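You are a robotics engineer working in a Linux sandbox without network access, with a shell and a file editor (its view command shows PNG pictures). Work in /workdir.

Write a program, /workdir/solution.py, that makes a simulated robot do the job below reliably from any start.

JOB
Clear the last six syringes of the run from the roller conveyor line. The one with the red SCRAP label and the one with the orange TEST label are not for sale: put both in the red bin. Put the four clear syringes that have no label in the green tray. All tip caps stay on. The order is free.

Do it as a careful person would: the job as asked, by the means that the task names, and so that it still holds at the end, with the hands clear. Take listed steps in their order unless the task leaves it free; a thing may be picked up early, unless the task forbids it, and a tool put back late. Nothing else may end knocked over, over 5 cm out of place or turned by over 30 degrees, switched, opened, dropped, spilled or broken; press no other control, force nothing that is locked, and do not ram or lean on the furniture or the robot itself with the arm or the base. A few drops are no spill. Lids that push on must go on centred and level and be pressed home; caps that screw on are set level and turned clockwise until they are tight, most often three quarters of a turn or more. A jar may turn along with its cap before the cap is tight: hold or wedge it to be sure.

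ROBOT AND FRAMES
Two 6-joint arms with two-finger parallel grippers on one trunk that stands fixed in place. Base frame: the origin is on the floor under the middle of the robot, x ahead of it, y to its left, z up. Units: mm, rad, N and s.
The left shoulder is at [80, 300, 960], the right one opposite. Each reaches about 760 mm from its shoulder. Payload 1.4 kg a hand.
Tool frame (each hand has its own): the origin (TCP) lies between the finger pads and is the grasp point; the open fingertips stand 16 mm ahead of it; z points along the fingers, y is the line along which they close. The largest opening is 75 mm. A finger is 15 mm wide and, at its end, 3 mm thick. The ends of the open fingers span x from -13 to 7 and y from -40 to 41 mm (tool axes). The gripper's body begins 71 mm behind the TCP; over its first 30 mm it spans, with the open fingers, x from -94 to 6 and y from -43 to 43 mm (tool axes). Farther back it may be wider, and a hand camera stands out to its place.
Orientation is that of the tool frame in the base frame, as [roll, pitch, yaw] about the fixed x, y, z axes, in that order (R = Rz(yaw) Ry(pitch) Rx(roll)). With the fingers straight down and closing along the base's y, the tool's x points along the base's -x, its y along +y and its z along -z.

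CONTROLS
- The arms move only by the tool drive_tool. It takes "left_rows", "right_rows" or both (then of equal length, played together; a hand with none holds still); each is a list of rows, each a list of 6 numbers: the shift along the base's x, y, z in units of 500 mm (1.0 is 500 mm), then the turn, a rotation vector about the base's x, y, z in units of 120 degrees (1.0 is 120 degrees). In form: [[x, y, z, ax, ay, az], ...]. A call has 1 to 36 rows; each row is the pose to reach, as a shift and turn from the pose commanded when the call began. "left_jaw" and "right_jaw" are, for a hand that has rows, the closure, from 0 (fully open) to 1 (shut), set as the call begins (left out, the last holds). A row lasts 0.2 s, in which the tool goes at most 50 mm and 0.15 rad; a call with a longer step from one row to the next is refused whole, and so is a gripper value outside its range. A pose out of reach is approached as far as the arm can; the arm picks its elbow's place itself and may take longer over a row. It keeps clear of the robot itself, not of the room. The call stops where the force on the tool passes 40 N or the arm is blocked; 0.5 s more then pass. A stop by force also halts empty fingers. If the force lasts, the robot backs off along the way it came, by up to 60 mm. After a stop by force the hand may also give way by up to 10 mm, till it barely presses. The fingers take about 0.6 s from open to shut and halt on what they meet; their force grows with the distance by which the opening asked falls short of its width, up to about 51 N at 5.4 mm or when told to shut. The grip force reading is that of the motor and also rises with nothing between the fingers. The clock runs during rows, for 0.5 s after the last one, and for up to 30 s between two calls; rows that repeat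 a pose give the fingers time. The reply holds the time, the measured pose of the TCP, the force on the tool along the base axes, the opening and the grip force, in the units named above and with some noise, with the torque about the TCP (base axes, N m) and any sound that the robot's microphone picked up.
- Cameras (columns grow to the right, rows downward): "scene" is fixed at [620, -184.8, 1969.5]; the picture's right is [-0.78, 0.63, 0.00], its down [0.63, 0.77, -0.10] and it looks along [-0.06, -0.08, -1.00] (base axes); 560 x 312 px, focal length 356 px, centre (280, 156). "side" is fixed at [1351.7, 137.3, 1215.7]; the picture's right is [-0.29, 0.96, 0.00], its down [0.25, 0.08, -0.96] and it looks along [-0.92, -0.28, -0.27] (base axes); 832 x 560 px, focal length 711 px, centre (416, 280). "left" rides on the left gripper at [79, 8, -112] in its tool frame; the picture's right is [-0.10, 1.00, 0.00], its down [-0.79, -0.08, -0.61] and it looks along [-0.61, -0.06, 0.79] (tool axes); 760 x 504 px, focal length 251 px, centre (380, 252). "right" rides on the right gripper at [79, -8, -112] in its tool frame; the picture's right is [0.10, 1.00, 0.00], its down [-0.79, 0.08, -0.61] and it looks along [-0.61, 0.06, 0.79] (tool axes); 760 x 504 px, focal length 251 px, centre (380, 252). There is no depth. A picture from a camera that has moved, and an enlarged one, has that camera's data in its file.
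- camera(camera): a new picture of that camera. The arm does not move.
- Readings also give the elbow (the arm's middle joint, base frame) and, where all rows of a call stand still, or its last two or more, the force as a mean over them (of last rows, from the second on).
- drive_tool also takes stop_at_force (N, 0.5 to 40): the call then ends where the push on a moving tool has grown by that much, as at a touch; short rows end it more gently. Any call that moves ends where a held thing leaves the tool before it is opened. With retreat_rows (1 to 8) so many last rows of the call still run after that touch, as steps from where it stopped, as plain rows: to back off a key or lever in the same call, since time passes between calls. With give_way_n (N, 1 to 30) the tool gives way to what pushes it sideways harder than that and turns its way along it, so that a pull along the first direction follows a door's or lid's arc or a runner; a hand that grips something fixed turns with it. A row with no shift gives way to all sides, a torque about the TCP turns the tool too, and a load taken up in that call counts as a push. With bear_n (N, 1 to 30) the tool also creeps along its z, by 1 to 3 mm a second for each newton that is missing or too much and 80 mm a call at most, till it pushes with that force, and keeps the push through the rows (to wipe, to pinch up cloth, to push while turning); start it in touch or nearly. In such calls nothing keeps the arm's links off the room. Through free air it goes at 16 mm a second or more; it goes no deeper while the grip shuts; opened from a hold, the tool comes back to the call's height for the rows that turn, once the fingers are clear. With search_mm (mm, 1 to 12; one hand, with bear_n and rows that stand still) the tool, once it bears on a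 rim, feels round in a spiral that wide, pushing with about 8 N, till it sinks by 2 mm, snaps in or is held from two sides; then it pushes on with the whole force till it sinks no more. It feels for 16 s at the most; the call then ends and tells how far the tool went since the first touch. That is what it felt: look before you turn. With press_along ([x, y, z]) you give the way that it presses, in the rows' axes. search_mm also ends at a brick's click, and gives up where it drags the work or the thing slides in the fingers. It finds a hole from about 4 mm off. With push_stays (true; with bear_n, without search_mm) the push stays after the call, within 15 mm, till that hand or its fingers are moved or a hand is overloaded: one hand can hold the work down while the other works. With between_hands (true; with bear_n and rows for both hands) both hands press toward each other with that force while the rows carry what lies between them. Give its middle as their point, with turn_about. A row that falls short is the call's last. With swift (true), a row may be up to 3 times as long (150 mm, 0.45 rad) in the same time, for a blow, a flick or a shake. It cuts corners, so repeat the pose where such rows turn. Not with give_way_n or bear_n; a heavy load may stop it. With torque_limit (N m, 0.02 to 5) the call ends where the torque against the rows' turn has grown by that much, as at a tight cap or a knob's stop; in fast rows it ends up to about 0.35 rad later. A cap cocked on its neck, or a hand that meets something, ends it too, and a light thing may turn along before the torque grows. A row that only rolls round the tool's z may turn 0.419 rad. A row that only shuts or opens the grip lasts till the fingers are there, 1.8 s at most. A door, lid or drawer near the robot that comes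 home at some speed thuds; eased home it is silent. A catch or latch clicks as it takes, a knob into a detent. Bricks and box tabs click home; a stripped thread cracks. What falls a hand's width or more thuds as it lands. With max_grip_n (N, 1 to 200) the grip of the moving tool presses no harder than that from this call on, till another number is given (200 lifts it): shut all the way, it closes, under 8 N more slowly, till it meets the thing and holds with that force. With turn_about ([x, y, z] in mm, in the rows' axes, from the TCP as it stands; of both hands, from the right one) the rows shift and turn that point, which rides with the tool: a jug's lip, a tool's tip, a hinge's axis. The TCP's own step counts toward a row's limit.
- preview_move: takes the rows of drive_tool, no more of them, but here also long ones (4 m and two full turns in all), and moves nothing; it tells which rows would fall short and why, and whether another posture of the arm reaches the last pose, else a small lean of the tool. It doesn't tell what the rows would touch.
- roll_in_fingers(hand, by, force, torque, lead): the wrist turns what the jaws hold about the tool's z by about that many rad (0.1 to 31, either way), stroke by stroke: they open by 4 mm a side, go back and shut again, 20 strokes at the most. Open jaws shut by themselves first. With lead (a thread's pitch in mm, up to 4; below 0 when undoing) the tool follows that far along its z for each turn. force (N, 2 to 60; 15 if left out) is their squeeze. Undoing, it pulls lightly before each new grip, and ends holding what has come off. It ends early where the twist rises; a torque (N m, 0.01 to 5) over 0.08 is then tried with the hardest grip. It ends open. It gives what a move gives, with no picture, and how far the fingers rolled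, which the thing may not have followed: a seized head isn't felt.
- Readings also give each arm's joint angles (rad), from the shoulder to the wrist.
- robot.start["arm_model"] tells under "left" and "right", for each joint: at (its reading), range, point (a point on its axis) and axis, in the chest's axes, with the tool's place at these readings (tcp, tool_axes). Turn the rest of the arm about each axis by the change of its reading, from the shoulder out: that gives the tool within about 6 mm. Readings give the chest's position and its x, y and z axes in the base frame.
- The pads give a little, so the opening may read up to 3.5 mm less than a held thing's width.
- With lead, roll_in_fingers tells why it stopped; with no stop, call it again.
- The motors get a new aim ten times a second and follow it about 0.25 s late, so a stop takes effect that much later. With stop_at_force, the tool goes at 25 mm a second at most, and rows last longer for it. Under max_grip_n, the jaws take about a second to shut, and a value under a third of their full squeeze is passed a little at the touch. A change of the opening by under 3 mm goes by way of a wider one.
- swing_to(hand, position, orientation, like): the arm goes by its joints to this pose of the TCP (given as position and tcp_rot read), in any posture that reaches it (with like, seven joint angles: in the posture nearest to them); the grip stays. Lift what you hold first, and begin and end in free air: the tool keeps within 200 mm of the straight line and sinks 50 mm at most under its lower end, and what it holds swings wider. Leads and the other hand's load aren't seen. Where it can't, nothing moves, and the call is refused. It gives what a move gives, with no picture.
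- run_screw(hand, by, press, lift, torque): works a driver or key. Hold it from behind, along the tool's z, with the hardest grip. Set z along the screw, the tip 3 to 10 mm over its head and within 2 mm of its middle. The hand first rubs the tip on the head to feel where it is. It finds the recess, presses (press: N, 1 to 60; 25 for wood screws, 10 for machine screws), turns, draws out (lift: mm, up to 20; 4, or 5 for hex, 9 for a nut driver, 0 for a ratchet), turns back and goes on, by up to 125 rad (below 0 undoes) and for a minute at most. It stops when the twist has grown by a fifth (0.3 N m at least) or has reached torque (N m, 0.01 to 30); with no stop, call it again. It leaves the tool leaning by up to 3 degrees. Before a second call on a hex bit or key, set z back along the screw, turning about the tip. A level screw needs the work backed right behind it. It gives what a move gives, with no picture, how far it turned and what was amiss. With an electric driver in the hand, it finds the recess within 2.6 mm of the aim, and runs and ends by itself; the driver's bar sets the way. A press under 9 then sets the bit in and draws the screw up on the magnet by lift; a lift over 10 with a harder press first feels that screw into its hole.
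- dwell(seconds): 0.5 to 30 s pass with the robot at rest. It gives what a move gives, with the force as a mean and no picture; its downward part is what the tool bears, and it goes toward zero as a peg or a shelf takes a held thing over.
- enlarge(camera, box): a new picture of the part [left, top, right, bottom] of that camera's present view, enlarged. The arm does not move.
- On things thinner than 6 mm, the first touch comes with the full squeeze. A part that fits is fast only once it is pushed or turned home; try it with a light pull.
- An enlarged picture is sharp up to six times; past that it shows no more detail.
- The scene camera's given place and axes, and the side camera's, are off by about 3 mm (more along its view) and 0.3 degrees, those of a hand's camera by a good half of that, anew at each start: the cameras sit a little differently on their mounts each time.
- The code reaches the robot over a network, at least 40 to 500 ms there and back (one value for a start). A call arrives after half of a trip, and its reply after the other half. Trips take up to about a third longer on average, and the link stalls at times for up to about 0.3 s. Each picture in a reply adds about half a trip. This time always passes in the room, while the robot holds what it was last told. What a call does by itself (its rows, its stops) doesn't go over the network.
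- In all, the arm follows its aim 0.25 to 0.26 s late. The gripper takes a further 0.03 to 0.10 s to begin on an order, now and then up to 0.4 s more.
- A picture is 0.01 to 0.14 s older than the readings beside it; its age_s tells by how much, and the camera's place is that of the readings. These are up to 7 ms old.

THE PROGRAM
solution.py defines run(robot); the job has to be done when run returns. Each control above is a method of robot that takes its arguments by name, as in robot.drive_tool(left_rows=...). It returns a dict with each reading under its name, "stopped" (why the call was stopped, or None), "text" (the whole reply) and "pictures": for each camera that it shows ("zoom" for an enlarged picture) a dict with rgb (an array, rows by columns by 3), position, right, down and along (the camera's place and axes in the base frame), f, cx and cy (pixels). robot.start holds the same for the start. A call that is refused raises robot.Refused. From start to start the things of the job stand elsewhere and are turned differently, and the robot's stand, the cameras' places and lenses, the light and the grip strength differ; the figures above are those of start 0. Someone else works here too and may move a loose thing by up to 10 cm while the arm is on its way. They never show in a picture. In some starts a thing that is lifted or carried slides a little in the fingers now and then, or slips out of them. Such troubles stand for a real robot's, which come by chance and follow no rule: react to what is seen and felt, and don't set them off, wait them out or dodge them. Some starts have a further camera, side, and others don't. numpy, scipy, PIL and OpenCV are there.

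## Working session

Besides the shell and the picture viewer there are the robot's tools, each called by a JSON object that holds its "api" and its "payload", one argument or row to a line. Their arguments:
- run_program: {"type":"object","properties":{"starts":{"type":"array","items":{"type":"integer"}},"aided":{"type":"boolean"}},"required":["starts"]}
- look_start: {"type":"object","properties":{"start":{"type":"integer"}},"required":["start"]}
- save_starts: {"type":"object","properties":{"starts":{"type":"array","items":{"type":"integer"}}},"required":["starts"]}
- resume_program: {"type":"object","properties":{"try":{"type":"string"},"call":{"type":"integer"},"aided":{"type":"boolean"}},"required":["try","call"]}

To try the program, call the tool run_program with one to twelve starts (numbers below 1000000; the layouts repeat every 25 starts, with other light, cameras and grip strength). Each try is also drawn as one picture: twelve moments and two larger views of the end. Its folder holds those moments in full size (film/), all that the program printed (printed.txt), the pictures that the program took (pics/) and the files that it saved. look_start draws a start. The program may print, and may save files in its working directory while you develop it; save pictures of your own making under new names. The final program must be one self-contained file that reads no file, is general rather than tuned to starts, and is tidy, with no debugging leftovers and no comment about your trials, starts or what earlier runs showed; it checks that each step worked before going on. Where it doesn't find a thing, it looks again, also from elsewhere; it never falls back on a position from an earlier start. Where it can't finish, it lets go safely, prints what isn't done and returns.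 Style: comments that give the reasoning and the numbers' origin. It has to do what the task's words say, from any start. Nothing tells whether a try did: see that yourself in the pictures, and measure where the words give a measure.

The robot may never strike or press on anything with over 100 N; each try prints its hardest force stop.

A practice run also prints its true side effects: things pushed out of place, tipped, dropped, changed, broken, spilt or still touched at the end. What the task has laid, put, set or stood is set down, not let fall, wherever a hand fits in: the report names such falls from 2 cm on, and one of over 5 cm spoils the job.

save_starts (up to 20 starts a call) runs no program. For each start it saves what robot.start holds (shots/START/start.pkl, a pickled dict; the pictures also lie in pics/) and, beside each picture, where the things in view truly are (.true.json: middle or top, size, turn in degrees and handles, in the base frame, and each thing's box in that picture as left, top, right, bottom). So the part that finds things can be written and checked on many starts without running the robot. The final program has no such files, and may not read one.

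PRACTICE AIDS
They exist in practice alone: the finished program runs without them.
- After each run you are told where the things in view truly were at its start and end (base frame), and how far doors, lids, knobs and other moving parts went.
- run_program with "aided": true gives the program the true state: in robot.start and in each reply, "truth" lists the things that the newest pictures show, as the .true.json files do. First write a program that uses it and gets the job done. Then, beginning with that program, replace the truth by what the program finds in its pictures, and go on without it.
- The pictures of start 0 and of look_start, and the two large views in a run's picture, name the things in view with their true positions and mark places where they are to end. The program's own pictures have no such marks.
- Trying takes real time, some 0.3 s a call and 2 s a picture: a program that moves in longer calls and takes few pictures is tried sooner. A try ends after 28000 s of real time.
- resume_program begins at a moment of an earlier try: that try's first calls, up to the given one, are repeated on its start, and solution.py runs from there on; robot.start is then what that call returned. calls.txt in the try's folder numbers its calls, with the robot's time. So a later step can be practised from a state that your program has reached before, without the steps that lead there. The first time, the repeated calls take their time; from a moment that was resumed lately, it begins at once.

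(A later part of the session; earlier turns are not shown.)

View /workdir/runs/061_start951085/film.png

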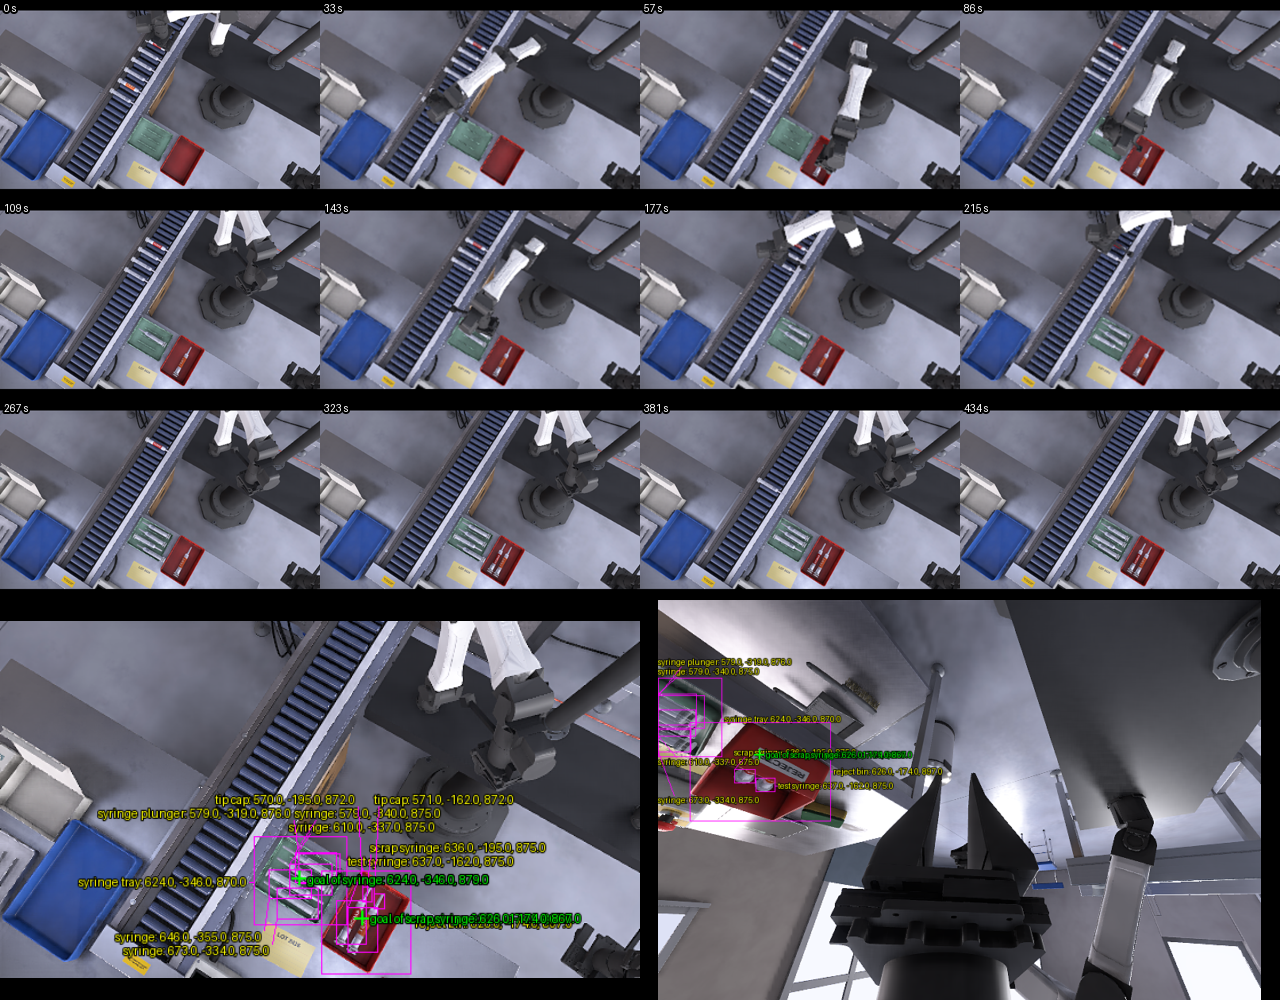

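{"api": "run_program", "payload": {
  "starts": [435514,67965,714841,735767,939743,442819,874170,522571,714497,457598,537349,235438]
}}

```text
start 435514: the program ran to its end; ended at 400 s after 236 calls; force stops 0; side effects: none; picture: runs/062_start435514/film.png
truly, at the start (base frame, mm): syringe middle [521.0, -568.0, 890.0], turned 0.0 degrees; syringe tray middle [606.0, -355.0, 870.0], turned -85.0 degrees; syringe middle [394.0, -567.0, 890.0], turned 0.0 degrees; syringe middle [331.0, -566.0, 890.0], turned 0.0 degrees; syringe middle [267.0, -567.0, 890.0], turned 0.0 degrees; test syringe middle [458.0, -563.0, 890.0], turned 180.0 degrees; reject bin middle [605.0, -140.0, 897.0], turned -179.0 degrees; scrap syringe middle [204.0, -563.0, 890.0], turned 180.0 degrees; syringe plunger middle [204.0, -584.0, 890.0], slid to -0.0 (shut 0.0, open 66.0); tip cap middle [203.0, -497.0, 890.0], turned 180.0 degrees; tip cap middle [267.0, -501.0, 891.0], turned 0.0 degrees; syringe plunger middle [267.0, -588.0, 890.0], slid to 0.0 (shut 0.0, open 66.0); tip cap middle [331.0, -500.0, 891.0], turned 0.0 degrees; syringe plunger middle [331.0, -587.0, 890.0], slid to 0.0 (shut 0.0, open 66.0); roller chain middle [346.0, -560.0, 879.0], slid to -0.0 (shut -4.0, open 36.0); tip cap middle [394.0, -501.0, 891.0], turned 0.0 degrees
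truly, at the end (base frame, mm): syringe middle [617.0, -368.0, 875.0], turned 97.0 degrees; syringe tray middle [606.0, -350.0, 870.0], turned -85.0 degrees; syringe middle [613.0, -332.0, 875.0], turned 93.0 degrees; syringe middle [611.0, -301.0, 875.0], turned 92.0 degrees; syringe middle [617.0, -403.0, 875.0], turned 99.0 degrees; test syringe middle [649.0, -124.0, 875.0], turned 1.0 degrees; reject bin middle [605.0, -140.0, 897.0], turned -179.0 degrees; scrap syringe middle [595.0, -126.0, 875.0], turned -24.0 degrees; syringe plunger middle [597.0, -105.0, 876.0], slid to -0.0 (shut 0.0, open 66.0); tip cap middle [545.0, -306.0, 872.0], turned 92.0 degrees; tip cap middle [590.0, -192.0, 872.0], turned -24.0 degrees; tip cap middle [548.0, -340.0, 872.0], turned 93.0 degrees
truly, parts that move: syringe plunger slides from 0 (shut) to 66 (open) mm: -0 at the start, -0 to -0 on the way, -0 at the end; roller chain slides from -4 (shut) to 36 (open) mm: -0 at the start, -0 to -0 on the way, -0 at the end; conveyor emergency stop slides from 0 (shut) to 8 (open) mm: 0 at the start, 0 to 0 on the way, 0 at the end; speed dial turns from 0 (shut) to 100 (open) degrees: 50 at the start, 50 to 50 on the way, 50 at the end
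Backing off, since something is in the way of the syringe.
Done: 4 of 4 syringes seen in the green tray.
Done: 2 of 2 syringes seen in the red bin.

start 67965: the program ran to its end; ended at 302 s after 218 calls; force stops 0; side effects: none; picture: runs/062_start67965/film.png
truly, at the start (base frame, mm): syringe middle [471.0, -568.0, 890.0], turned 0.0 degrees; syringe tray middle [575.0, -343.0, 870.0], turned 103.0 degrees; syringe middle [344.0, -567.0, 890.0], turned 0.0 degrees; syringe middle [281.0, -566.0, 890.0], turned 0.0 degrees; syringe middle [217.0, -567.0, 890.0], turned 0.0 degrees; test syringe middle [408.0, -563.0, 890.0], turned 180.0 degrees; reject bin middle [572.0, -168.0, 897.0], turned -96.0 degrees; scrap syringe middle [154.0, -563.0, 890.0], turned 180.0 degrees; tip cap middle [153.0, -497.0, 890.0], turned 180.0 degrees; syringe plunger middle [154.0, -584.0, 890.0], slid to -0.0 (shut 0.0, open 66.0); tip cap middle [217.0, -501.0, 891.0], turned 0.0 degrees; syringe plunger middle [217.0, -588.0, 890.0], slid to 0.0 (shut 0.0, open 66.0); tip cap middle [281.0, -500.0, 891.0], turned 0.0 degrees; syringe plunger middle [281.0, -587.0, 890.0], slid to 0.0 (shut 0.0, open 66.0); roller chain middle [296.0, -560.0, 879.0], slid to -0.0 (shut -4.0, open 36.0); tip cap middle [344.0, -501.0, 891.0], turned 0.0 degrees
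truly, at the end (base frame, mm): syringe middle [586.0, -355.0, 875.0], turned 105.0 degrees; syringe tray middle [575.0, -343.0, 870.0], turned 103.0 degrees; syringe middle [580.0, -324.0, 875.0], turned 101.0 degrees; syringe middle [573.0, -294.0, 875.0], turned 96.0 degrees; syringe middle [595.0, -391.0, 875.0], turned 106.0 degrees; test syringe middle [590.0, -138.0, 875.0], turned -94.0 degrees; reject bin middle [572.0, -168.0, 897.0], turned -96.0 degrees; scrap syringe middle [585.0, -176.0, 875.0], turned -97.0 degrees; tip cap middle [524.0, -131.0, 872.0], turned -94.0 degrees; tip cap middle [520.0, -167.0, 872.0], turned -97.0 degrees; tip cap middle [509.0, -308.0, 872.0], turned 96.0 degrees; tip cap middle [516.0, -340.0, 872.0], turned 101.0 degrees; syringe plunger middle [610.0, -140.0, 876.0], slid to -0.0 (shut 0.0, open 66.0); syringe plunger middle [606.0, -179.0, 876.0], slid to -0.0 (shut 0.0, open 66.0); sponge middle [680.0, -20.0, 876.0]; tip cap middle [522.0, -371.0, 872.0], turned 105.0 degrees
truly, parts that move: syringe plunger slides from 0 (shut) to 66 (open) mm: -0 at the start, -0 to -0 on the way, -0 at the end; roller chain slides from -4 (shut) to 36 (open) mm: -0 at the start, -0 to -0 on the way, -0 at the end; speed dial turns from 0 (shut) to 100 (open) degrees: 50 at the start, 50 to 50 on the way, 50 at the end; conveyor emergency stop slides from 0 (shut) to 8 (open) mm: 0 at the start, 0 to 0 on the way, 0 at the end
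Done: 4 of 4 syringes seen in the green tray.
Done: 2 of 2 syringes seen in the red bin.

start 714841: the program ran to its end; ended at 292 s after 205 calls; force stops 0; side effects: none; picture: runs/062_start714841/film.png
truly, at the start (base frame, mm): syringe middle [471.0, -568.0, 890.0], turned 0.0 degrees; syringe tray middle [585.0, -330.0, 870.0], turned 90.0 degrees; syringe middle [344.0, -567.0, 890.0], turned 0.0 degrees; syringe middle [281.0, -566.0, 890.0], turned 0.0 degrees; syringe middle [217.0, -567.0, 890.0], turned 0.0 degrees; test syringe middle [408.0, -563.0, 890.0], turned 180.0 degrees; reject bin middle [553.0, -171.0, 897.0], turned 89.0 degrees; scrap syringe middle [154.0, -563.0, 890.0], turned 180.0 degrees; tip cap middle [153.0, -497.0, 890.0], turned 180.0 degrees; syringe plunger middle [154.0, -584.0, 890.0], slid to -0.0 (shut 0.0, open 66.0); tip cap middle [217.0, -501.0, 891.0], turned 0.0 degrees; syringe plunger middle [217.0, -588.0, 890.0], slid to 0.0 (shut 0.0, open 66.0); tip cap middle [281.0, -500.0, 891.0], turned 0.0 degrees; syringe plunger middle [281.0, -587.0, 890.0], slid to 0.0 (shut 0.0, open 66.0); roller chain middle [296.0, -560.0, 879.0], slid to -0.0 (shut -4.0, open 36.0); tip cap middle [344.0, -501.0, 891.0], turned 0.0 degrees
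truly, at the end (base frame, mm): syringe middle [596.0, -347.0, 875.0], turned 91.0 degrees; syringe tray middle [585.0, -330.0, 870.0], turned 90.0 degrees; syringe middle [592.0, -312.0, 875.0], turned 88.0 degrees; syringe middle [594.0, -283.0, 875.0], turned 89.0 degrees; syringe middle [593.0, -378.0, 875.0], turned 91.0 degrees; test syringe middle [568.0, -138.0, 875.0], turned -89.0 degrees; reject bin middle [553.0, -171.0, 897.0], turned 89.0 degrees; scrap syringe middle [567.0, -173.0, 875.0], turned -93.0 degrees; tip cap middle [502.0, -136.0, 872.0], turned -89.0 degrees; tip cap middle [501.0, -169.0, 872.0], turned -93.0 degrees; tip cap middle [528.0, -282.0, 872.0], turned 89.0 degrees; tip cap middle [526.0, -312.0, 872.0], turned 88.0 degrees; syringe plunger middle [589.0, -138.0, 876.0], slid to -0.0 (shut 0.0, open 66.0); syringe plunger middle [588.0, -174.0, 876.0], slid to -0.0 (shut 0.0, open 66.0); tip cap middle [530.0, -347.0, 872.0], turned 91.0 degrees; sponge middle [680.0, -20.0, 876.0]
truly, parts that move: syringe plunger slides from 0 (shut) to 66 (open) mm: -0 at the start, -0 to -0 on the way, -0 at the end; roller chain slides from -4 (shut) to 36 (open) mm: -0 at the start, -0 to -0 on the way, -0 at the end; conveyor emergency stop slides from 0 (shut) to 8 (open) mm: 0 at the start, 0 to 0 on the way, 0 at the end; speed dial turns from 0 (shut) to 100 (open) degrees: 50 at the start, 50 to 50 on the way, 50 at the end
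Done: 4 of 4 syringes seen in the green tray.
Done: 2 of 2 syringes seen in the red bin.

start 735767: the program ran to its end; ended at 358 s after 205 calls; force stops 0; side effects: none; picture: runs/062_start735767/film.png
truly, at the start (base frame, mm): syringe middle [521.0, -568.0, 890.0], turned 0.0 degrees; syringe tray middle [640.0, -359.0, 870.0], turned 88.0 degrees; syringe middle [394.0, -567.0, 890.0], turned 0.0 degrees; syringe middle [331.0, -566.0, 890.0], turned 0.0 degrees; syringe middle [267.0, -567.0, 890.0], turned 0.0 degrees; test syringe middle [458.0, -563.0, 890.0], turned 180.0 degrees; reject bin middle [635.0, -175.0, 897.0], turned 90.0 degrees; scrap syringe middle [204.0, -563.0, 890.0], turned 180.0 degrees; syringe plunger middle [204.0, -584.0, 890.0], slid to -0.0 (shut 0.0, open 66.0); tip cap middle [203.0, -497.0, 890.0], turned 180.0 degrees; tip cap middle [267.0, -501.0, 891.0], turned 0.0 degrees; syringe plunger middle [267.0, -588.0, 890.0], slid to 0.0 (shut 0.0, open 66.0); tip cap middle [331.0, -500.0, 891.0], turned 0.0 degrees; syringe plunger middle [331.0, -587.0, 890.0], slid to 0.0 (shut 0.0, open 66.0); roller chain middle [346.0, -560.0, 879.0], slid to -0.0 (shut -4.0, open 36.0); tip cap middle [394.0, -501.0, 891.0], turned 0.0 degrees
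truly, at the end (base frame, mm): syringe middle [647.0, -373.0, 875.0], turned 89.0 degrees; syringe tray middle [640.0, -359.0, 870.0], turned 88.0 degrees; syringe middle [652.0, -343.0, 875.0], turned 85.0 degrees; syringe middle [645.0, -310.0, 875.0], turned 87.0 degrees; syringe middle [646.0, -413.0, 875.0], turned 89.0 degrees; test syringe middle [645.0, -150.0, 875.0], turned -88.0 degrees; reject bin middle [635.0, -175.0, 897.0], turned 90.0 degrees; scrap syringe middle [646.0, -207.0, 875.0], turned -92.0 degrees; tip cap middle [579.0, -150.0, 872.0], turned -88.0 degrees; tip cap middle [580.0, -204.0, 872.0], turned -92.0 degrees; tip cap middle [580.0, -307.0, 872.0], turned 87.0 degrees
truly, parts that move: syringe plunger slides from 0 (shut) to 66 (open) mm: -0 at the start, -0 to -0 on the way, 0 at the end; roller chain slides from -4 (shut) to 36 (open) mm: -0 at the start, -0 to -0 on the way, -0 at the end; speed dial turns from 0 (shut) to 100 (open) degrees: 50 at the start, 50 to 50 on the way, 50 at the end; conveyor emergency stop slides from 0 (shut) to 8 (open) mm: 0 at the start, 0 to 0 on the way, 0 at the end
Done: 4 of 4 syringes seen in the green tray.
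Done: 2 of 2 syringes seen in the red bin.

start 939743: the program ran to its end; ended at 292 s after 206 calls; force stops 0; side effects: none; picture: runs/062_start939743/film.png
truly, at the start (base frame, mm): syringe middle [521.0, -568.0, 890.0], turned 0.0 degrees; syringe tray middle [616.0, -362.0, 872.0], turned 80.0 degrees; syringe middle [394.0, -567.0, 890.0], turned 0.0 degrees; syringe middle [331.0, -566.0, 890.0], turned 0.0 degrees; syringe middle [267.0, -567.0, 890.0], turned 0.0 degrees; test syringe middle [458.0, -563.0, 890.0], turned 180.0 degrees; reject bin middle [635.0, -175.0, 897.0], turned 90.0 degrees; scrap syringe middle [204.0, -563.0, 890.0], turned 180.0 degrees; syringe plunger middle [204.0, -584.0, 890.0], slid to -0.0 (shut 0.0, open 66.0); tip cap middle [203.0, -497.0, 890.0], turned 180.0 degrees; syringe plunger middle [267.0, -588.0, 890.0], slid to 0.0 (shut 0.0, open 66.0); tip cap middle [267.0, -501.0, 891.0], turned 0.0 degrees; syringe plunger middle [331.0, -587.0, 890.0], slid to 0.0 (shut 0.0, open 66.0); tip cap middle [331.0, -500.0, 891.0], turned 0.0 degrees; roller chain middle [346.0, -560.0, 879.0], slid to -0.0 (shut -4.0, open 36.0); syringe plunger middle [394.0, -588.0, 890.0], slid to -0.0 (shut 0.0, open 66.0)
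truly, at the end (base frame, mm): syringe middle [630.0, -341.0, 876.0], turned 81.0 degrees; syringe tray middle [616.0, -363.0, 872.0], turned 81.0 degrees; syringe middle [623.0, -375.0, 877.0], turned 75.0 degrees; syringe middle [616.0, -408.0, 878.0], turned -94.0 degrees; syringe middle [634.0, -308.0, 875.0], turned 79.0 degrees; test syringe middle [647.0, -146.0, 875.0], turned -85.0 degrees; reject bin middle [635.0, -175.0, 897.0], turned 90.0 degrees; scrap syringe middle [647.0, -179.0, 875.0], turned -102.0 degrees; tip cap middle [581.0, -144.0, 872.0], turned -85.0 degrees; tip cap middle [583.0, -165.0, 872.0], turned -102.0 degrees; tip cap middle [569.0, -295.0, 873.0], turned 79.0 degrees; tip cap middle [564.0, -331.0, 873.0], turned 81.0 degrees
truly, parts that move: syringe plunger slides from 0 (shut) to 66 (open) mm: -0 at the start, -0 to -0 on the way, -0 at the end; roller chain slides from -4 (shut) to 36 (open) mm: -0 at the start, -0 to -0 on the way, -0 at the end; conveyor emergency stop slides from 0 (shut) to 8 (open) mm: 0 at the start, 0 to 0 on the way, 0 at the end; speed dial turns from 0 (shut) to 100 (open) degrees: 50 at the start, 50 to 50 on the way, 50 at the end
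Done: 4 of 4 syringes seen in the green tray.
Done: 2 of 2 syringes seen in the red bin.

start 442819: the program ran to its end; ended at 290 s after 216 calls; force stops 0; side effects: none; picture: runs/062_start442819/film.png
truly, at the start (base frame, mm): syringe middle [521.0, -568.0, 890.0], turned 0.0 degrees; syringe tray middle [633.0, -363.0, 870.0], turned -90.0 degrees; syringe middle [394.0, -567.0, 890.0], turned 0.0 degrees; syringe middle [331.0, -566.0, 890.0], turned 0.0 degrees; syringe middle [267.0, -567.0, 890.0], turned 0.0 degrees; test syringe middle [458.0, -563.0, 890.0], turned 180.0 degrees; reject bin middle [616.0, -176.0, 897.0], turned -83.0 degrees; scrap syringe middle [204.0, -563.0, 890.0], turned 180.0 degrees; tip cap middle [203.0, -497.0, 890.0], turned 180.0 degrees; syringe plunger middle [204.0, -584.0, 890.0], slid to -0.0 (shut 0.0, open 66.0); tip cap middle [267.0, -501.0, 891.0], turned 0.0 degrees; syringe plunger middle [267.0, -588.0, 890.0], slid to 0.0 (shut 0.0, open 66.0); tip cap middle [331.0, -500.0, 891.0], turned 0.0 degrees; syringe plunger middle [331.0, -587.0, 890.0], slid to 0.0 (shut 0.0, open 66.0); roller chain middle [346.0, -560.0, 879.0], slid to -0.0 (shut -4.0, open 36.0); tip cap middle [394.0, -501.0, 891.0], turned 0.0 degrees
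truly, at the end (base frame, mm): syringe middle [640.0, -381.0, 875.0], turned 92.0 degrees; syringe tray middle [633.0, -363.0, 870.0], turned -90.0 degrees; syringe middle [641.0, -349.0, 875.0], turned 88.0 degrees; syringe middle [638.0, -314.0, 875.0], turned 90.0 degrees; syringe middle [642.0, -411.0, 875.0], turned 91.0 degrees; test syringe middle [627.0, -165.0, 875.0], turned -80.0 degrees; reject bin middle [616.0, -176.0, 897.0], turned -83.0 degrees; scrap syringe middle [635.0, -204.0, 875.0], turned -83.0 degrees; tip cap middle [561.0, -173.0, 872.0], turned -80.0 degrees; tip cap middle [570.0, -212.0, 872.0], turned -83.0 degrees; tip cap middle [572.0, -315.0, 872.0], turned 90.0 degrees; tip cap middle [575.0, -349.0, 872.0], turned 88.0 degrees; syringe plunger middle [648.0, -162.0, 876.0], slid to -0.0 (shut 0.0, open 66.0)
truly, parts that move: syringe plunger slides from 0 (shut) to 66 (open) mm: -0 at the start, -0 to -0 on the way, -0 at the end; roller chain slides from -4 (shut) to 36 (open) mm: -0 at the start, -0 to -0 on the way, -0 at the end; speed dial turns from 0 (shut) to 100 (open) degrees: 50 at the start, 50 to 50 on the way, 50 at the end; conveyor emergency stop slides from 0 (shut) to 8 (open) mm: 0 at the start, 0 to 0 on the way, 0 at the end
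Done: 4 of 4 syringes seen in the green tray.
Done: 2 of 2 syringes seen in the red bin.

start 874170: the program ran to its end; ended at 302 s after 214 calls; force stops 0; side effects: none; picture: runs/062_start874170/film.png
truly, at the start (base frame, mm): syringe middle [521.0, -568.0, 890.0], turned 0.0 degrees; syringe tray middle [625.0, -343.0, 870.0], turned 179.0 degrees; syringe middle [394.0, -567.0, 890.0], turned 0.0 degrees; syringe middle [331.0, -566.0, 890.0], turned 0.0 degrees; syringe middle [267.0, -567.0, 890.0], turned 0.0 degrees; test syringe middle [458.0, -563.0, 890.0], turned 180.0 degrees; reject bin middle [635.0, -175.0, 897.0], turned 90.0 degrees; scrap syringe middle [204.0, -563.0, 890.0], turned 180.0 degrees; tip cap middle [203.0, -497.0, 890.0], turned 180.0 degrees; syringe plunger middle [204.0, -584.0, 890.0], slid to -0.0 (shut 0.0, open 66.0); tip cap middle [267.0, -501.0, 891.0], turned 0.0 degrees; syringe plunger middle [267.0, -588.0, 890.0], slid to 0.0 (shut 0.0, open 66.0); tip cap middle [331.0, -500.0, 891.0], turned 0.0 degrees; syringe plunger middle [331.0, -587.0, 890.0], slid to 0.0 (shut 0.0, open 66.0); roller chain middle [346.0, -560.0, 879.0], slid to -0.0 (shut -4.0, open 36.0); tip cap middle [394.0, -501.0, 891.0], turned 0.0 degrees
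truly, at the end (base frame, mm): syringe middle [579.0, -332.0, 875.0], turned 179.0 degrees; syringe tray middle [625.0, -343.0, 870.0], turned 179.0 degrees; syringe middle [614.0, -352.0, 875.0], turned -3.0 degrees; syringe middle [678.0, -336.0, 875.0], turned 160.0 degrees; syringe middle [647.0, -337.0, 875.0], turned 178.0 degrees; test syringe middle [645.0, -166.0, 875.0], turned -80.0 degrees; reject bin middle [635.0, -175.0, 897.0], turned 90.0 degrees; scrap syringe middle [649.0, -196.0, 875.0], turned -91.0 degrees; tip cap middle [579.0, -168.0, 872.0], turned -79.0 degrees; tip cap middle [583.0, -196.0, 872.0], turned -91.0 degrees; syringe plunger middle [580.0, -311.0, 876.0], slid to -0.0 (shut 0.0, open 66.0)
truly, parts that move: syringe plunger slides from 0 (shut) to 66 (open) mm: -0 at the start, -0 to -0 on the way, -0 at the end; roller chain slides from -4 (shut) to 36 (open) mm: -0 at the start, -0 to -0 on the way, -0 at the end; conveyor emergency stop slides from 0 (shut) to 8 (open) mm: 0 at the start, 0 to 0 on the way, 0 at the end; speed dial turns from 0 (shut) to 100 (open) degrees: 50 at the start, 50 to 50 on the way, 50 at the end
Done: 4 of 4 syringes seen in the green tray.
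Done: 2 of 2 syringes seen in the red bin.

start 522571: the program ran to its end; ended at 321 s after 205 calls; force stops 0; side effects: none; picture: runs/062_start522571/film.png
truly, at the start (base frame, mm): syringe middle [521.0, -568.0, 890.0], turned 0.0 degrees; syringe tray middle [620.0, -344.0, 870.0], turned 88.0 degrees; syringe middle [394.0, -567.0, 890.0], turned 0.0 degrees; syringe middle [331.0, -566.0, 890.0], turned 0.0 degrees; syringe middle [267.0, -567.0, 890.0], turned 0.0 degrees; test syringe middle [458.0, -563.0, 890.0], turned 180.0 degrees; reject bin middle [656.0, -164.0, 897.0], turned 91.0 degrees; scrap syringe middle [204.0, -563.0, 890.0], turned 180.0 degrees; tip cap middle [203.0, -497.0, 890.0], turned 180.0 degrees; syringe plunger middle [204.0, -584.0, 890.0], slid to -0.0 (shut 0.0, open 66.0); tip cap middle [267.0, -501.0, 891.0], turned 0.0 degrees; syringe plunger middle [267.0, -588.0, 890.0], slid to 0.0 (shut 0.0, open 66.0); tip cap middle [331.0, -500.0, 891.0], turned 0.0 degrees; syringe plunger middle [331.0, -587.0, 890.0], slid to 0.0 (shut 0.0, open 66.0); roller chain middle [346.0, -560.0, 879.0], slid to -0.0 (shut -4.0, open 36.0); tip cap middle [394.0, -501.0, 891.0], turned 0.0 degrees
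truly, at the end (base frame, mm): syringe middle [628.0, -360.0, 875.0], turned 89.0 degrees; syringe tray middle [620.0, -344.0, 870.0], turned 88.0 degrees; syringe middle [630.0, -327.0, 875.0], turned 85.0 degrees; syringe middle [632.0, -296.0, 875.0], turned 86.0 degrees; syringe middle [627.0, -397.0, 875.0], turned 89.0 degrees; test syringe middle [669.0, -154.0, 875.0], turned -87.0 degrees; reject bin middle [656.0, -164.0, 897.0], turned 91.0 degrees; scrap syringe middle [672.0, -195.0, 875.0], turned -85.0 degrees; tip cap middle [603.0, -155.0, 872.0], turned -87.0 degrees; tip cap middle [566.0, -293.0, 872.0], turned 86.0 degrees; tip cap middle [606.0, -202.0, 872.0], turned -85.0 degrees; tip cap middle [564.0, -324.0, 872.0], turned 85.0 degrees
truly, parts that move: syringe plunger slides from 0 (shut) to 66 (open) mm: -0 at the start, -0 to -0 on the way, 0 at the end; roller chain slides from -4 (shut) to 36 (open) mm: -0 at the start, -0 to -0 on the way, -0 at the end; speed dial turns from 0 (shut) to 100 (open) degrees: 50 at the start, 50 to 50 on the way, 50 at the end; conveyor emergency stop slides from 0 (shut) to 8 (open) mm: 0 at the start, 0 to 0 on the way, 0 at the end; line main switch turns from 0 (shut) to 90 (open) degrees: 90 at the start, 90 to 90 on the way, 90 at the end
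Done: 4 of 4 syringes seen in the green tray.
Done: 2 of 2 syringes seen in the red bin.

start 714497: the program ran to its end; ended at 298 s after 216 calls; force stops 0; side effects: none; picture: runs/062_start714497/film.png
truly, at the start (base frame, mm): syringe middle [521.0, -568.0, 890.0], turned 0.0 degrees; syringe tray middle [600.0, -331.0, 870.0], turned -168.0 degrees; syringe middle [394.0, -567.0, 890.0], turned 0.0 degrees; syringe middle [331.0, -566.0, 890.0], turned 0.0 degrees; syringe middle [267.0, -567.0, 890.0], turned 0.0 degrees; test syringe middle [458.0, -563.0, 890.0], turned 180.0 degrees; reject bin middle [586.0, -118.0, 897.0], turned -175.0 degrees; scrap syringe middle [204.0, -563.0, 890.0], turned 180.0 degrees; tip cap middle [203.0, -497.0, 890.0], turned 180.0 degrees; syringe plunger middle [204.0, -584.0, 890.0], slid to -0.0 (shut 0.0, open 66.0); tip cap middle [267.0, -501.0, 891.0], turned 0.0 degrees; syringe plunger middle [267.0, -588.0, 890.0], slid to 0.0 (shut 0.0, open 66.0); tip cap middle [331.0, -500.0, 891.0], turned 0.0 degrees; syringe plunger middle [331.0, -587.0, 890.0], slid to 0.0 (shut 0.0, open 66.0); roller chain middle [346.0, -560.0, 879.0], slid to -0.0 (shut -4.0, open 36.0); tip cap middle [394.0, -501.0, 891.0], turned 0.0 degrees
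truly, at the end (base frame, mm): syringe middle [556.0, -351.0, 875.0], turned 16.0 degrees; syringe tray middle [599.0, -331.0, 870.0], turned -168.0 degrees; syringe middle [585.0, -326.0, 875.0], turned -172.0 degrees; syringe middle [618.0, -333.0, 875.0], turned 10.0 degrees; syringe middle [649.0, -314.0, 875.0], turned -168.0 degrees; test syringe middle [613.0, -105.0, 875.0], turned -2.0 degrees; reject bin middle [585.0, -118.0, 897.0], turned -175.0 degrees; scrap syringe middle [596.0, -123.0, 875.0], turned -174.0 degrees; tip cap middle [540.0, -287.0, 872.0], turned 16.0 degrees; tip cap middle [589.0, -57.0, 872.0], turned -174.0 degrees; syringe plunger middle [599.0, -144.0, 876.0], slid to -0.0 (shut 0.0, open 66.0); syringe plunger middle [610.0, -84.0, 876.0], slid to 0.0 (shut 0.0, open 66.0); tip cap middle [620.0, -170.0, 872.0], turned -2.0 degrees; syringe plunger middle [581.0, -306.0, 876.0], slid to 0.0 (shut 0.0, open 66.0); tip cap middle [604.0, -268.0, 872.0], turned 10.0 degrees
truly, parts that move: syringe plunger slides from 0 (shut) to 66 (open) mm: -0 at the start, -0 to -0 on the way, 0 at the end; roller chain slides from -4 (shut) to 36 (open) mm: -0 at the start, -0 to -0 on the way, -0 at the end; conveyor emergency stop slides from 0 (shut) to 8 (open) mm: 0 at the start, 0 to 0 on the way, 0 at the end
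Done: 4 of 4 syringes seen in the green tray.
Done: 2 of 2 syringes seen in the red bin.

start 457598: the program ran to its end; ended at 333 s after 249 calls; force stops 0; side effects: none; picture: runs/062_start457598/film.png
truly, at the start (base frame, mm): syringe middle [571.0, -568.0, 890.0], turned 0.0 degrees; syringe tray middle [660.0, -332.0, 872.0], turned 18.0 degrees; syringe middle [444.0, -567.0, 890.0], turned 0.0 degrees; syringe middle [381.0, -566.0, 890.0], turned 0.0 degrees; syringe middle [317.0, -567.0, 890.0], turned 0.0 degrees; test syringe middle [508.0, -563.0, 890.0], turned 180.0 degrees; reject bin middle [651.0, -113.0, 897.0], turned -3.0 degrees; scrap syringe middle [254.0, -563.0, 890.0], turned 180.0 degrees; tip cap middle [253.0, -497.0, 890.0], turned 180.0 degrees; syringe plunger middle [254.0, -584.0, 890.0], slid to -0.0 (shut 0.0, open 66.0); tip cap middle [317.0, -501.0, 891.0], turned 0.0 degrees; syringe plunger middle [317.0, -588.0, 890.0], slid to 0.0 (shut 0.0, open 66.0); tip cap middle [381.0, -500.0, 891.0], turned 0.0 degrees; syringe plunger middle [381.0, -587.0, 890.0], slid to 0.0 (shut 0.0, open 66.0); roller chain middle [396.0, -560.0, 879.0], slid to -0.0 (shut -4.0, open 36.0); tip cap middle [444.0, -501.0, 891.0], turned 0.0 degrees
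truly, at the end (base frame, mm): syringe middle [617.0, -356.0, 877.0], turned 21.0 degrees; syringe tray middle [659.0, -332.0, 872.0], turned 18.0 degrees; syringe middle [675.0, -328.0, 877.0], turned 19.0 degrees; syringe middle [642.0, -330.0, 877.0], turned 24.0 degrees; syringe middle [706.0, -310.0, 876.0], turned -163.0 degrees; test syringe middle [699.0, -108.0, 875.0], turned 177.0 degrees; reject bin middle [651.0, -113.0, 897.0], turned -3.0 degrees; scrap syringe middle [652.0, -105.0, 875.0], turned -171.0 degrees
truly, parts that move: syringe plunger slides from 0 (shut) to 66 (open) mm: -0 at the start, -0 to -0 on the way, 0 at the end; roller chain slides from -4 (shut) to 36 (open) mm: -0 at the start, -0 to -0 on the way, -0 at the end; conveyor emergency stop slides from 0 (shut) to 8 (open) mm: 0 at the start, 0 to 0 on the way, 0 at the end; speed dial turns from 0 (shut) to 100 (open) degrees: 50 at the start, 50 to 50 on the way, 50 at the end
Backing off, since the green tray does not look as expected.
Backing off, since the green tray does not look as expected.
Done: 4 of 4 syringes seen in the green tray.
Done: 2 of 2 syringes seen in the red bin.

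start 537349: the program ran to its end; ended at 328 s after 211 calls; force stops 0; side effects: none; picture: runs/062_start537349/film.png
truly, at the start (base frame, mm): syringe middle [521.0, -568.0, 890.0], turned 0.0 degrees; syringe tray middle [626.0, -359.0, 870.0], turned -93.0 degrees; syringe middle [394.0, -567.0, 890.0], turned 0.0 degrees; syringe middle [331.0, -566.0, 890.0], turned 0.0 degrees; syringe middle [267.0, -567.0, 890.0], turned 0.0 degrees; test syringe middle [458.0, -563.0, 890.0], turned 180.0 degrees; reject bin middle [621.0, -175.0, 897.0], turned -88.0 degrees; scrap syringe middle [204.0, -563.0, 890.0], turned 180.0 degrees; syringe plunger middle [204.0, -584.0, 890.0], slid to -0.0 (shut 0.0, open 66.0); tip cap middle [203.0, -497.0, 890.0], turned 180.0 degrees; tip cap middle [267.0, -501.0, 891.0], turned 0.0 degrees; syringe plunger middle [267.0, -588.0, 890.0], slid to 0.0 (shut 0.0, open 66.0); tip cap middle [331.0, -500.0, 891.0], turned 0.0 degrees; syringe plunger middle [331.0, -587.0, 890.0], slid to 0.0 (shut 0.0, open 66.0); roller chain middle [346.0, -560.0, 879.0], slid to -0.0 (shut -4.0, open 36.0); tip cap middle [394.0, -501.0, 891.0], turned 0.0 degrees
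truly, at the end (base frame, mm): syringe middle [634.0, -377.0, 875.0], turned 88.0 degrees; syringe tray middle [626.0, -360.0, 870.0], turned -93.0 degrees; syringe middle [636.0, -344.0, 875.0], turned 85.0 degrees; syringe middle [640.0, -312.0, 875.0], turned 85.0 degrees; syringe middle [632.0, -408.0, 875.0], turned 88.0 degrees; test syringe middle [637.0, -165.0, 875.0], turned -86.0 degrees; reject bin middle [621.0, -175.0, 897.0], turned -88.0 degrees; scrap syringe middle [636.0, -205.0, 875.0], turned -89.0 degrees; tip cap middle [571.0, -167.0, 872.0], turned -86.0 degrees; tip cap middle [570.0, -206.0, 872.0], turned -89.0 degrees; tip cap middle [574.0, -307.0, 872.0], turned 85.0 degrees; tip cap middle [570.0, -340.0, 872.0], turned 85.0 degrees
truly, parts that move: syringe plunger slides from 0 (shut) to 66 (open) mm: -0 at the start, -0 to -0 on the way, 0 at the end; roller chain slides from -4 (shut) to 36 (open) mm: -0 at the start, -0 to -0 on the way, -0 at the end; conveyor emergency stop slides from 0 (shut) to 8 (open) mm: 0 at the start, 0 to 0 on the way, 0 at the end; speed dial turns from 0 (shut) to 100 (open) degrees: 50 at the start, 50 to 50 on the way, 50 at the end
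Done: 4 of 4 syringes seen in the green tray.
Done: 2 of 2 syringes seen in the red bin.

start 235438: the program ran to its end; ended at 402 s after 280 calls; force stops 0; side effects: none; picture: runs/062_start235438/film.png
truly, at the start (base frame, mm): syringe middle [770.0, -316.0, 890.0], turned 45.0 degrees; syringe tray middle [659.0, -92.0, 870.0], turned 135.0 degrees; syringe middle [680.0, -405.0, 890.0], turned 45.0 degrees; syringe middle [634.0, -450.0, 890.0], turned 45.0 degrees; syringe middle [589.0, -495.0, 890.0], turned 45.0 degrees; test syringe middle [722.0, -357.0, 890.0], turned -135.0 degrees; reject bin middle [497.0, 47.0, 897.0], turned -145.0 degrees; scrap syringe middle [542.0, -537.0, 890.0], turned -135.0 degrees; sponge middle [530.0, 219.0, 876.0]; tip cap middle [543.0, -448.0, 891.0], turned 45.0 degrees; tip cap middle [495.0, -490.0, 890.0], turned -135.0 degrees; tip cap middle [587.0, -403.0, 891.0], turned 45.0 degrees; tip cap middle [633.0, -359.0, 891.0], turned 45.0 degrees; tip cap middle [675.0, -311.0, 890.0], turned -135.0 degrees; roller chain middle [641.0, -434.0, 879.0], slid to -0.0 (shut -4.0, open 36.0); syringe plunger middle [604.0, -510.0, 890.0], slid to 0.0 (shut 0.0, open 66.0)
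truly, at the end (base frame, mm): syringe middle [699.0, -120.0, 875.0], turned 134.0 degrees; syringe tray middle [659.0, -92.0, 870.0], turned 135.0 degrees; syringe middle [654.0, -73.0, 875.0], turned 133.0 degrees; syringe middle [631.0, -52.0, 875.0], turned 132.0 degrees; syringe middle [680.0, -97.0, 875.0], turned 136.0 degrees; test syringe middle [493.0, 59.0, 875.0], turned 35.0 degrees; reject bin middle [497.0, 47.0, 897.0], turned -145.0 degrees; scrap syringe middle [519.0, 76.0, 875.0], turned 33.0 degrees; sponge middle [530.0, 219.0, 876.0]; syringe plunger middle [507.0, 94.0, 876.0], slid to -0.0 (shut 0.0, open 66.0); syringe plunger middle [481.0, 77.0, 876.0], slid to -0.0 (shut 0.0, open 66.0); tip cap middle [555.0, 21.0, 872.0], turned 33.0 degrees; tip cap middle [529.0, 4.0, 872.0], turned 35.0 degrees; kitchen scale middle [746.0, 350.0, 869.0], turned 135.0 degrees; tip cap middle [585.0, -99.0, 872.0], turned 132.0 degrees; kitchen scale tare button middle [768.0, 450.0, 879.0], slid to -0.0 (shut 0.0, open 2.0)
truly, parts that move: roller chain slides from -4 (shut) to 36 (open) mm: -0 at the start, -0 to -0 on the way, -0 at the end; syringe plunger slides from 0 (shut) to 66 (open) mm: 0 at the start, 0 to 0 on the way, -0 at the end; kitchen scale tare button slides from 0 (shut) to 2 (open) mm: -0 at the start, -0 to -0 on the way, -0 at the end; conveyor emergency stop slides from 0 (shut) to 8 (open) mm: 0 at the start, 0 to 0 on the way, 0 at the end
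Done: 4 of 4 syringes seen in the green tray.
Done: 2 of 2 syringes seen in the red bin.
```

```bash
cd /workdir && cat t_pics.py | head -40; sed -n 195,280p runs/061_start951085/calls.txt | awk '{printf "%s:%s:%s ", $1,$2,$4}'; echo; ls runs/061_start951085/pics | grep png | tail -60 | tr '\n' ' '
```

```text
"replay the surveys of a final-build try from its saved pictures: t_pics.py run:start"
import sys,json,glob,os
import dv
from dv import *
np.set_printoptions(suppress=True,linewidth=160)
def P(f):
    j=json.load(open(f[:-4]+'.json')); j['rgb']=cv2.imread(f)[...,::-1].copy(); return j
def views(r,s):
    fs=sorted(glob.glob('runs/%03d_start%s/pics/*.png'%(int(r),s)))
    for i,f in enumerate(fs):
        if not f.endswith('scene.png') or '/000_' in f: continue
        Z=[]
        for g in fs[i+1:]:
            if not g.endswith('zoom.png'): break
            Z.append(P(g))
        pic=P(f); v=View(pic); pts=[]
        for z in Z:
            px=(np.array(z['rgb'].shape[1::-1])/2-[z['cx'],z['cy']])/z['f']; pts.append(v.eye+v.camera[:3,:3]@np.append(px,1)*1000)
        it=iter(Z); R=type('R',(),{'enlarge':staticmethod(lambda **k:{'pictures':{'zoom':next(it)}})})
        yield os.path.basename(f),sharpened(R,pic,np.array(pts))
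if __name__=='__main__':
  for a in sys.argv[1:]:
    line=None; foot=np.array([60,-300,919.]); ims=[]
    for name,v in views(*a.split(':')):
        c=Cell(line); c.boxes={b:find_box(v,b) for b in (TRAY,BIN)}
        if any(T is None for T in c.boxes.values()): print(name,'no box'); continue
        if line is None: line=c.line=find_line(v,(c.boxes[TRAY][:3,3]+foot)/2)
        S=find_syringes(v,c,None,foot); print(name,len(S),sum(map(c.is_done,S)))
        for y in S:
            if c.box_round(y.pose[:3,3]) is TRAY:
                L=np.linalg.inv(c.boxes[TRAY])@y.pose
                if not c.is_done(y) or abs(L[2,0])>.08: print('    ',c.is_done(y),L[:3,3].round(1),np.degrees([heading_of(L),np.arcsin(L[2,0])]).round(1))
        im=v.rgb.copy()
        for y in S:
            e=outlines(v,[(syringe_solids(y.pose),LIGHT,1)],3)
            for p in v.pixels(e.points): cv2.circle(im,tuple(np.int32(p.round())),0,(255,255,0) if c.is_done(y) else (255,0,255),-1)
        for p in v.pixels(box_edges(v,c.boxes[TRAY],TRAY,4).points): cv2.circle(im,tuple(np.int32(p.round())),0,(0,0,255),-1)
        x,y=np.int32(v.pixels(c.boxes[TRAY][:3,3])); ims.append(cv2.resize(im[y-130:y+130,x-130:x+130],None,fx=1.7,fy=1.7))
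    sheet(ims[-6:],3,'a')
195:303.9:drive_tool 196:304.1:camera 197:305.5:drive_tool 198:306.8:drive_tool 199:307.8:drive_tool 200:308.8:drive_tool 201:310.2:drive_tool 202:311.2:drive_tool 203:312.3:drive_tool 204:314.1:drive_tool 205:315.8:drive_tool 206:318.2:drive_tool 207:322.9:drive_tool 208:323.0:camera 209:323.2:enlarge 210:323.4:enlarge 211:323.5:enlarge 212:323.7:enlarge 213:324.0:enlarge 214:324.2:enlarge 215:324.4:enlarge 216:333.4:drive_tool 217:333.6:camera 218:336.1:drive_tool 219:337.1:drive_tool 220:338.5:drive_tool 221:340.6:drive_tool 222:340.7:camera 223:342.7:drive_tool 224:344.1:drive_tool 225:348.0:drive_tool 226:350.2:drive_tool 227:352.1:drive_tool 228:356.5:drive_tool 229:360.7:drive_tool 230:362.8:drive_tool 231:364.9:drive_tool 232:365.0:camera 233:366.4:drive_tool 234:367.6:drive_tool 235:369.1:drive_tool 236:370.1:drive_tool 237:371.9:drive_tool 238:373.6:drive_tool 239:375.4:drive_tool 240:381.4:drive_tool 241:381.5:camera 242:381.6:enlarge 243:381.8:enlarge 244:382.0:enlarge 245:382.2:enlarge 246:382.4:enlarge 247:382.6:enlarge 248:382.8:enlarge 249:393.0:drive_tool 250:393.1:camera 251:394.3:drive_tool 252:395.7:drive_tool 253:395.8:camera 254:397.3:drive_tool 255:400.1:drive_tool 256:402.5:drive_tool 257:404.1:drive_tool 258:404.3:camera 259:406.0:drive_tool 260:409.0:drive_tool 261:416.3:drive_tool 262:416.4:camera 263:417.9:drive_tool 264:419.1:drive_tool 265:419.2:camera 266:420.4:drive_tool 267:421.4:drive_tool 268:422.5:drive_tool 269:424.1:drive_tool 270:425.7:drive_tool 271:427.0:drive_tool 272:432.1:drive_tool 273:432.3:camera 274:432.5:enlarge 275:432.7:enlarge 276:432.9:enlarge 277:433.1:enlarge 278:433.3:enlarge 279:433.5:enlarge 280:433.7:enlarge 
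157_scene.png 158_zoom.png 159_zoom.png 160_zoom.png 161_zoom.png 162_zoom.png 163_zoom.png 164_zoom.png 166_right.png 170_right.png 175_right.png 180_right.png 184_right.png 187_right.png 190_right.png 198_scene.png 199_zoom.png 200_zoom.png 201_zoom.png 202_zoom.png 203_zoom.png 204_zoom.png 205_zoom.png 207_right.png 210_right.png 216_right.png 221_right.png 224_right.png 237_scene.png 238_zoom.png 239_zoom.png 240_zoom.png 241_zoom.png 242_zoom.png 243_zoom.png 244_zoom.png 246_right.png 252_right.png 263_right.png 273_scene.png 274_zoom.png 275_zoom.png 276_zoom.png 277_zoom.png 278_zoom.png 279_zoom.png 280_zoom.png 282_right.png 285_right.png 291_right.png 295_right.png 298_right.png 307_scene.png 308_zoom.png 309_zoom.png 310_zoom.png 311_zoom.png 312_zoom.png 313_zoom.png 314_zoom.png 
```

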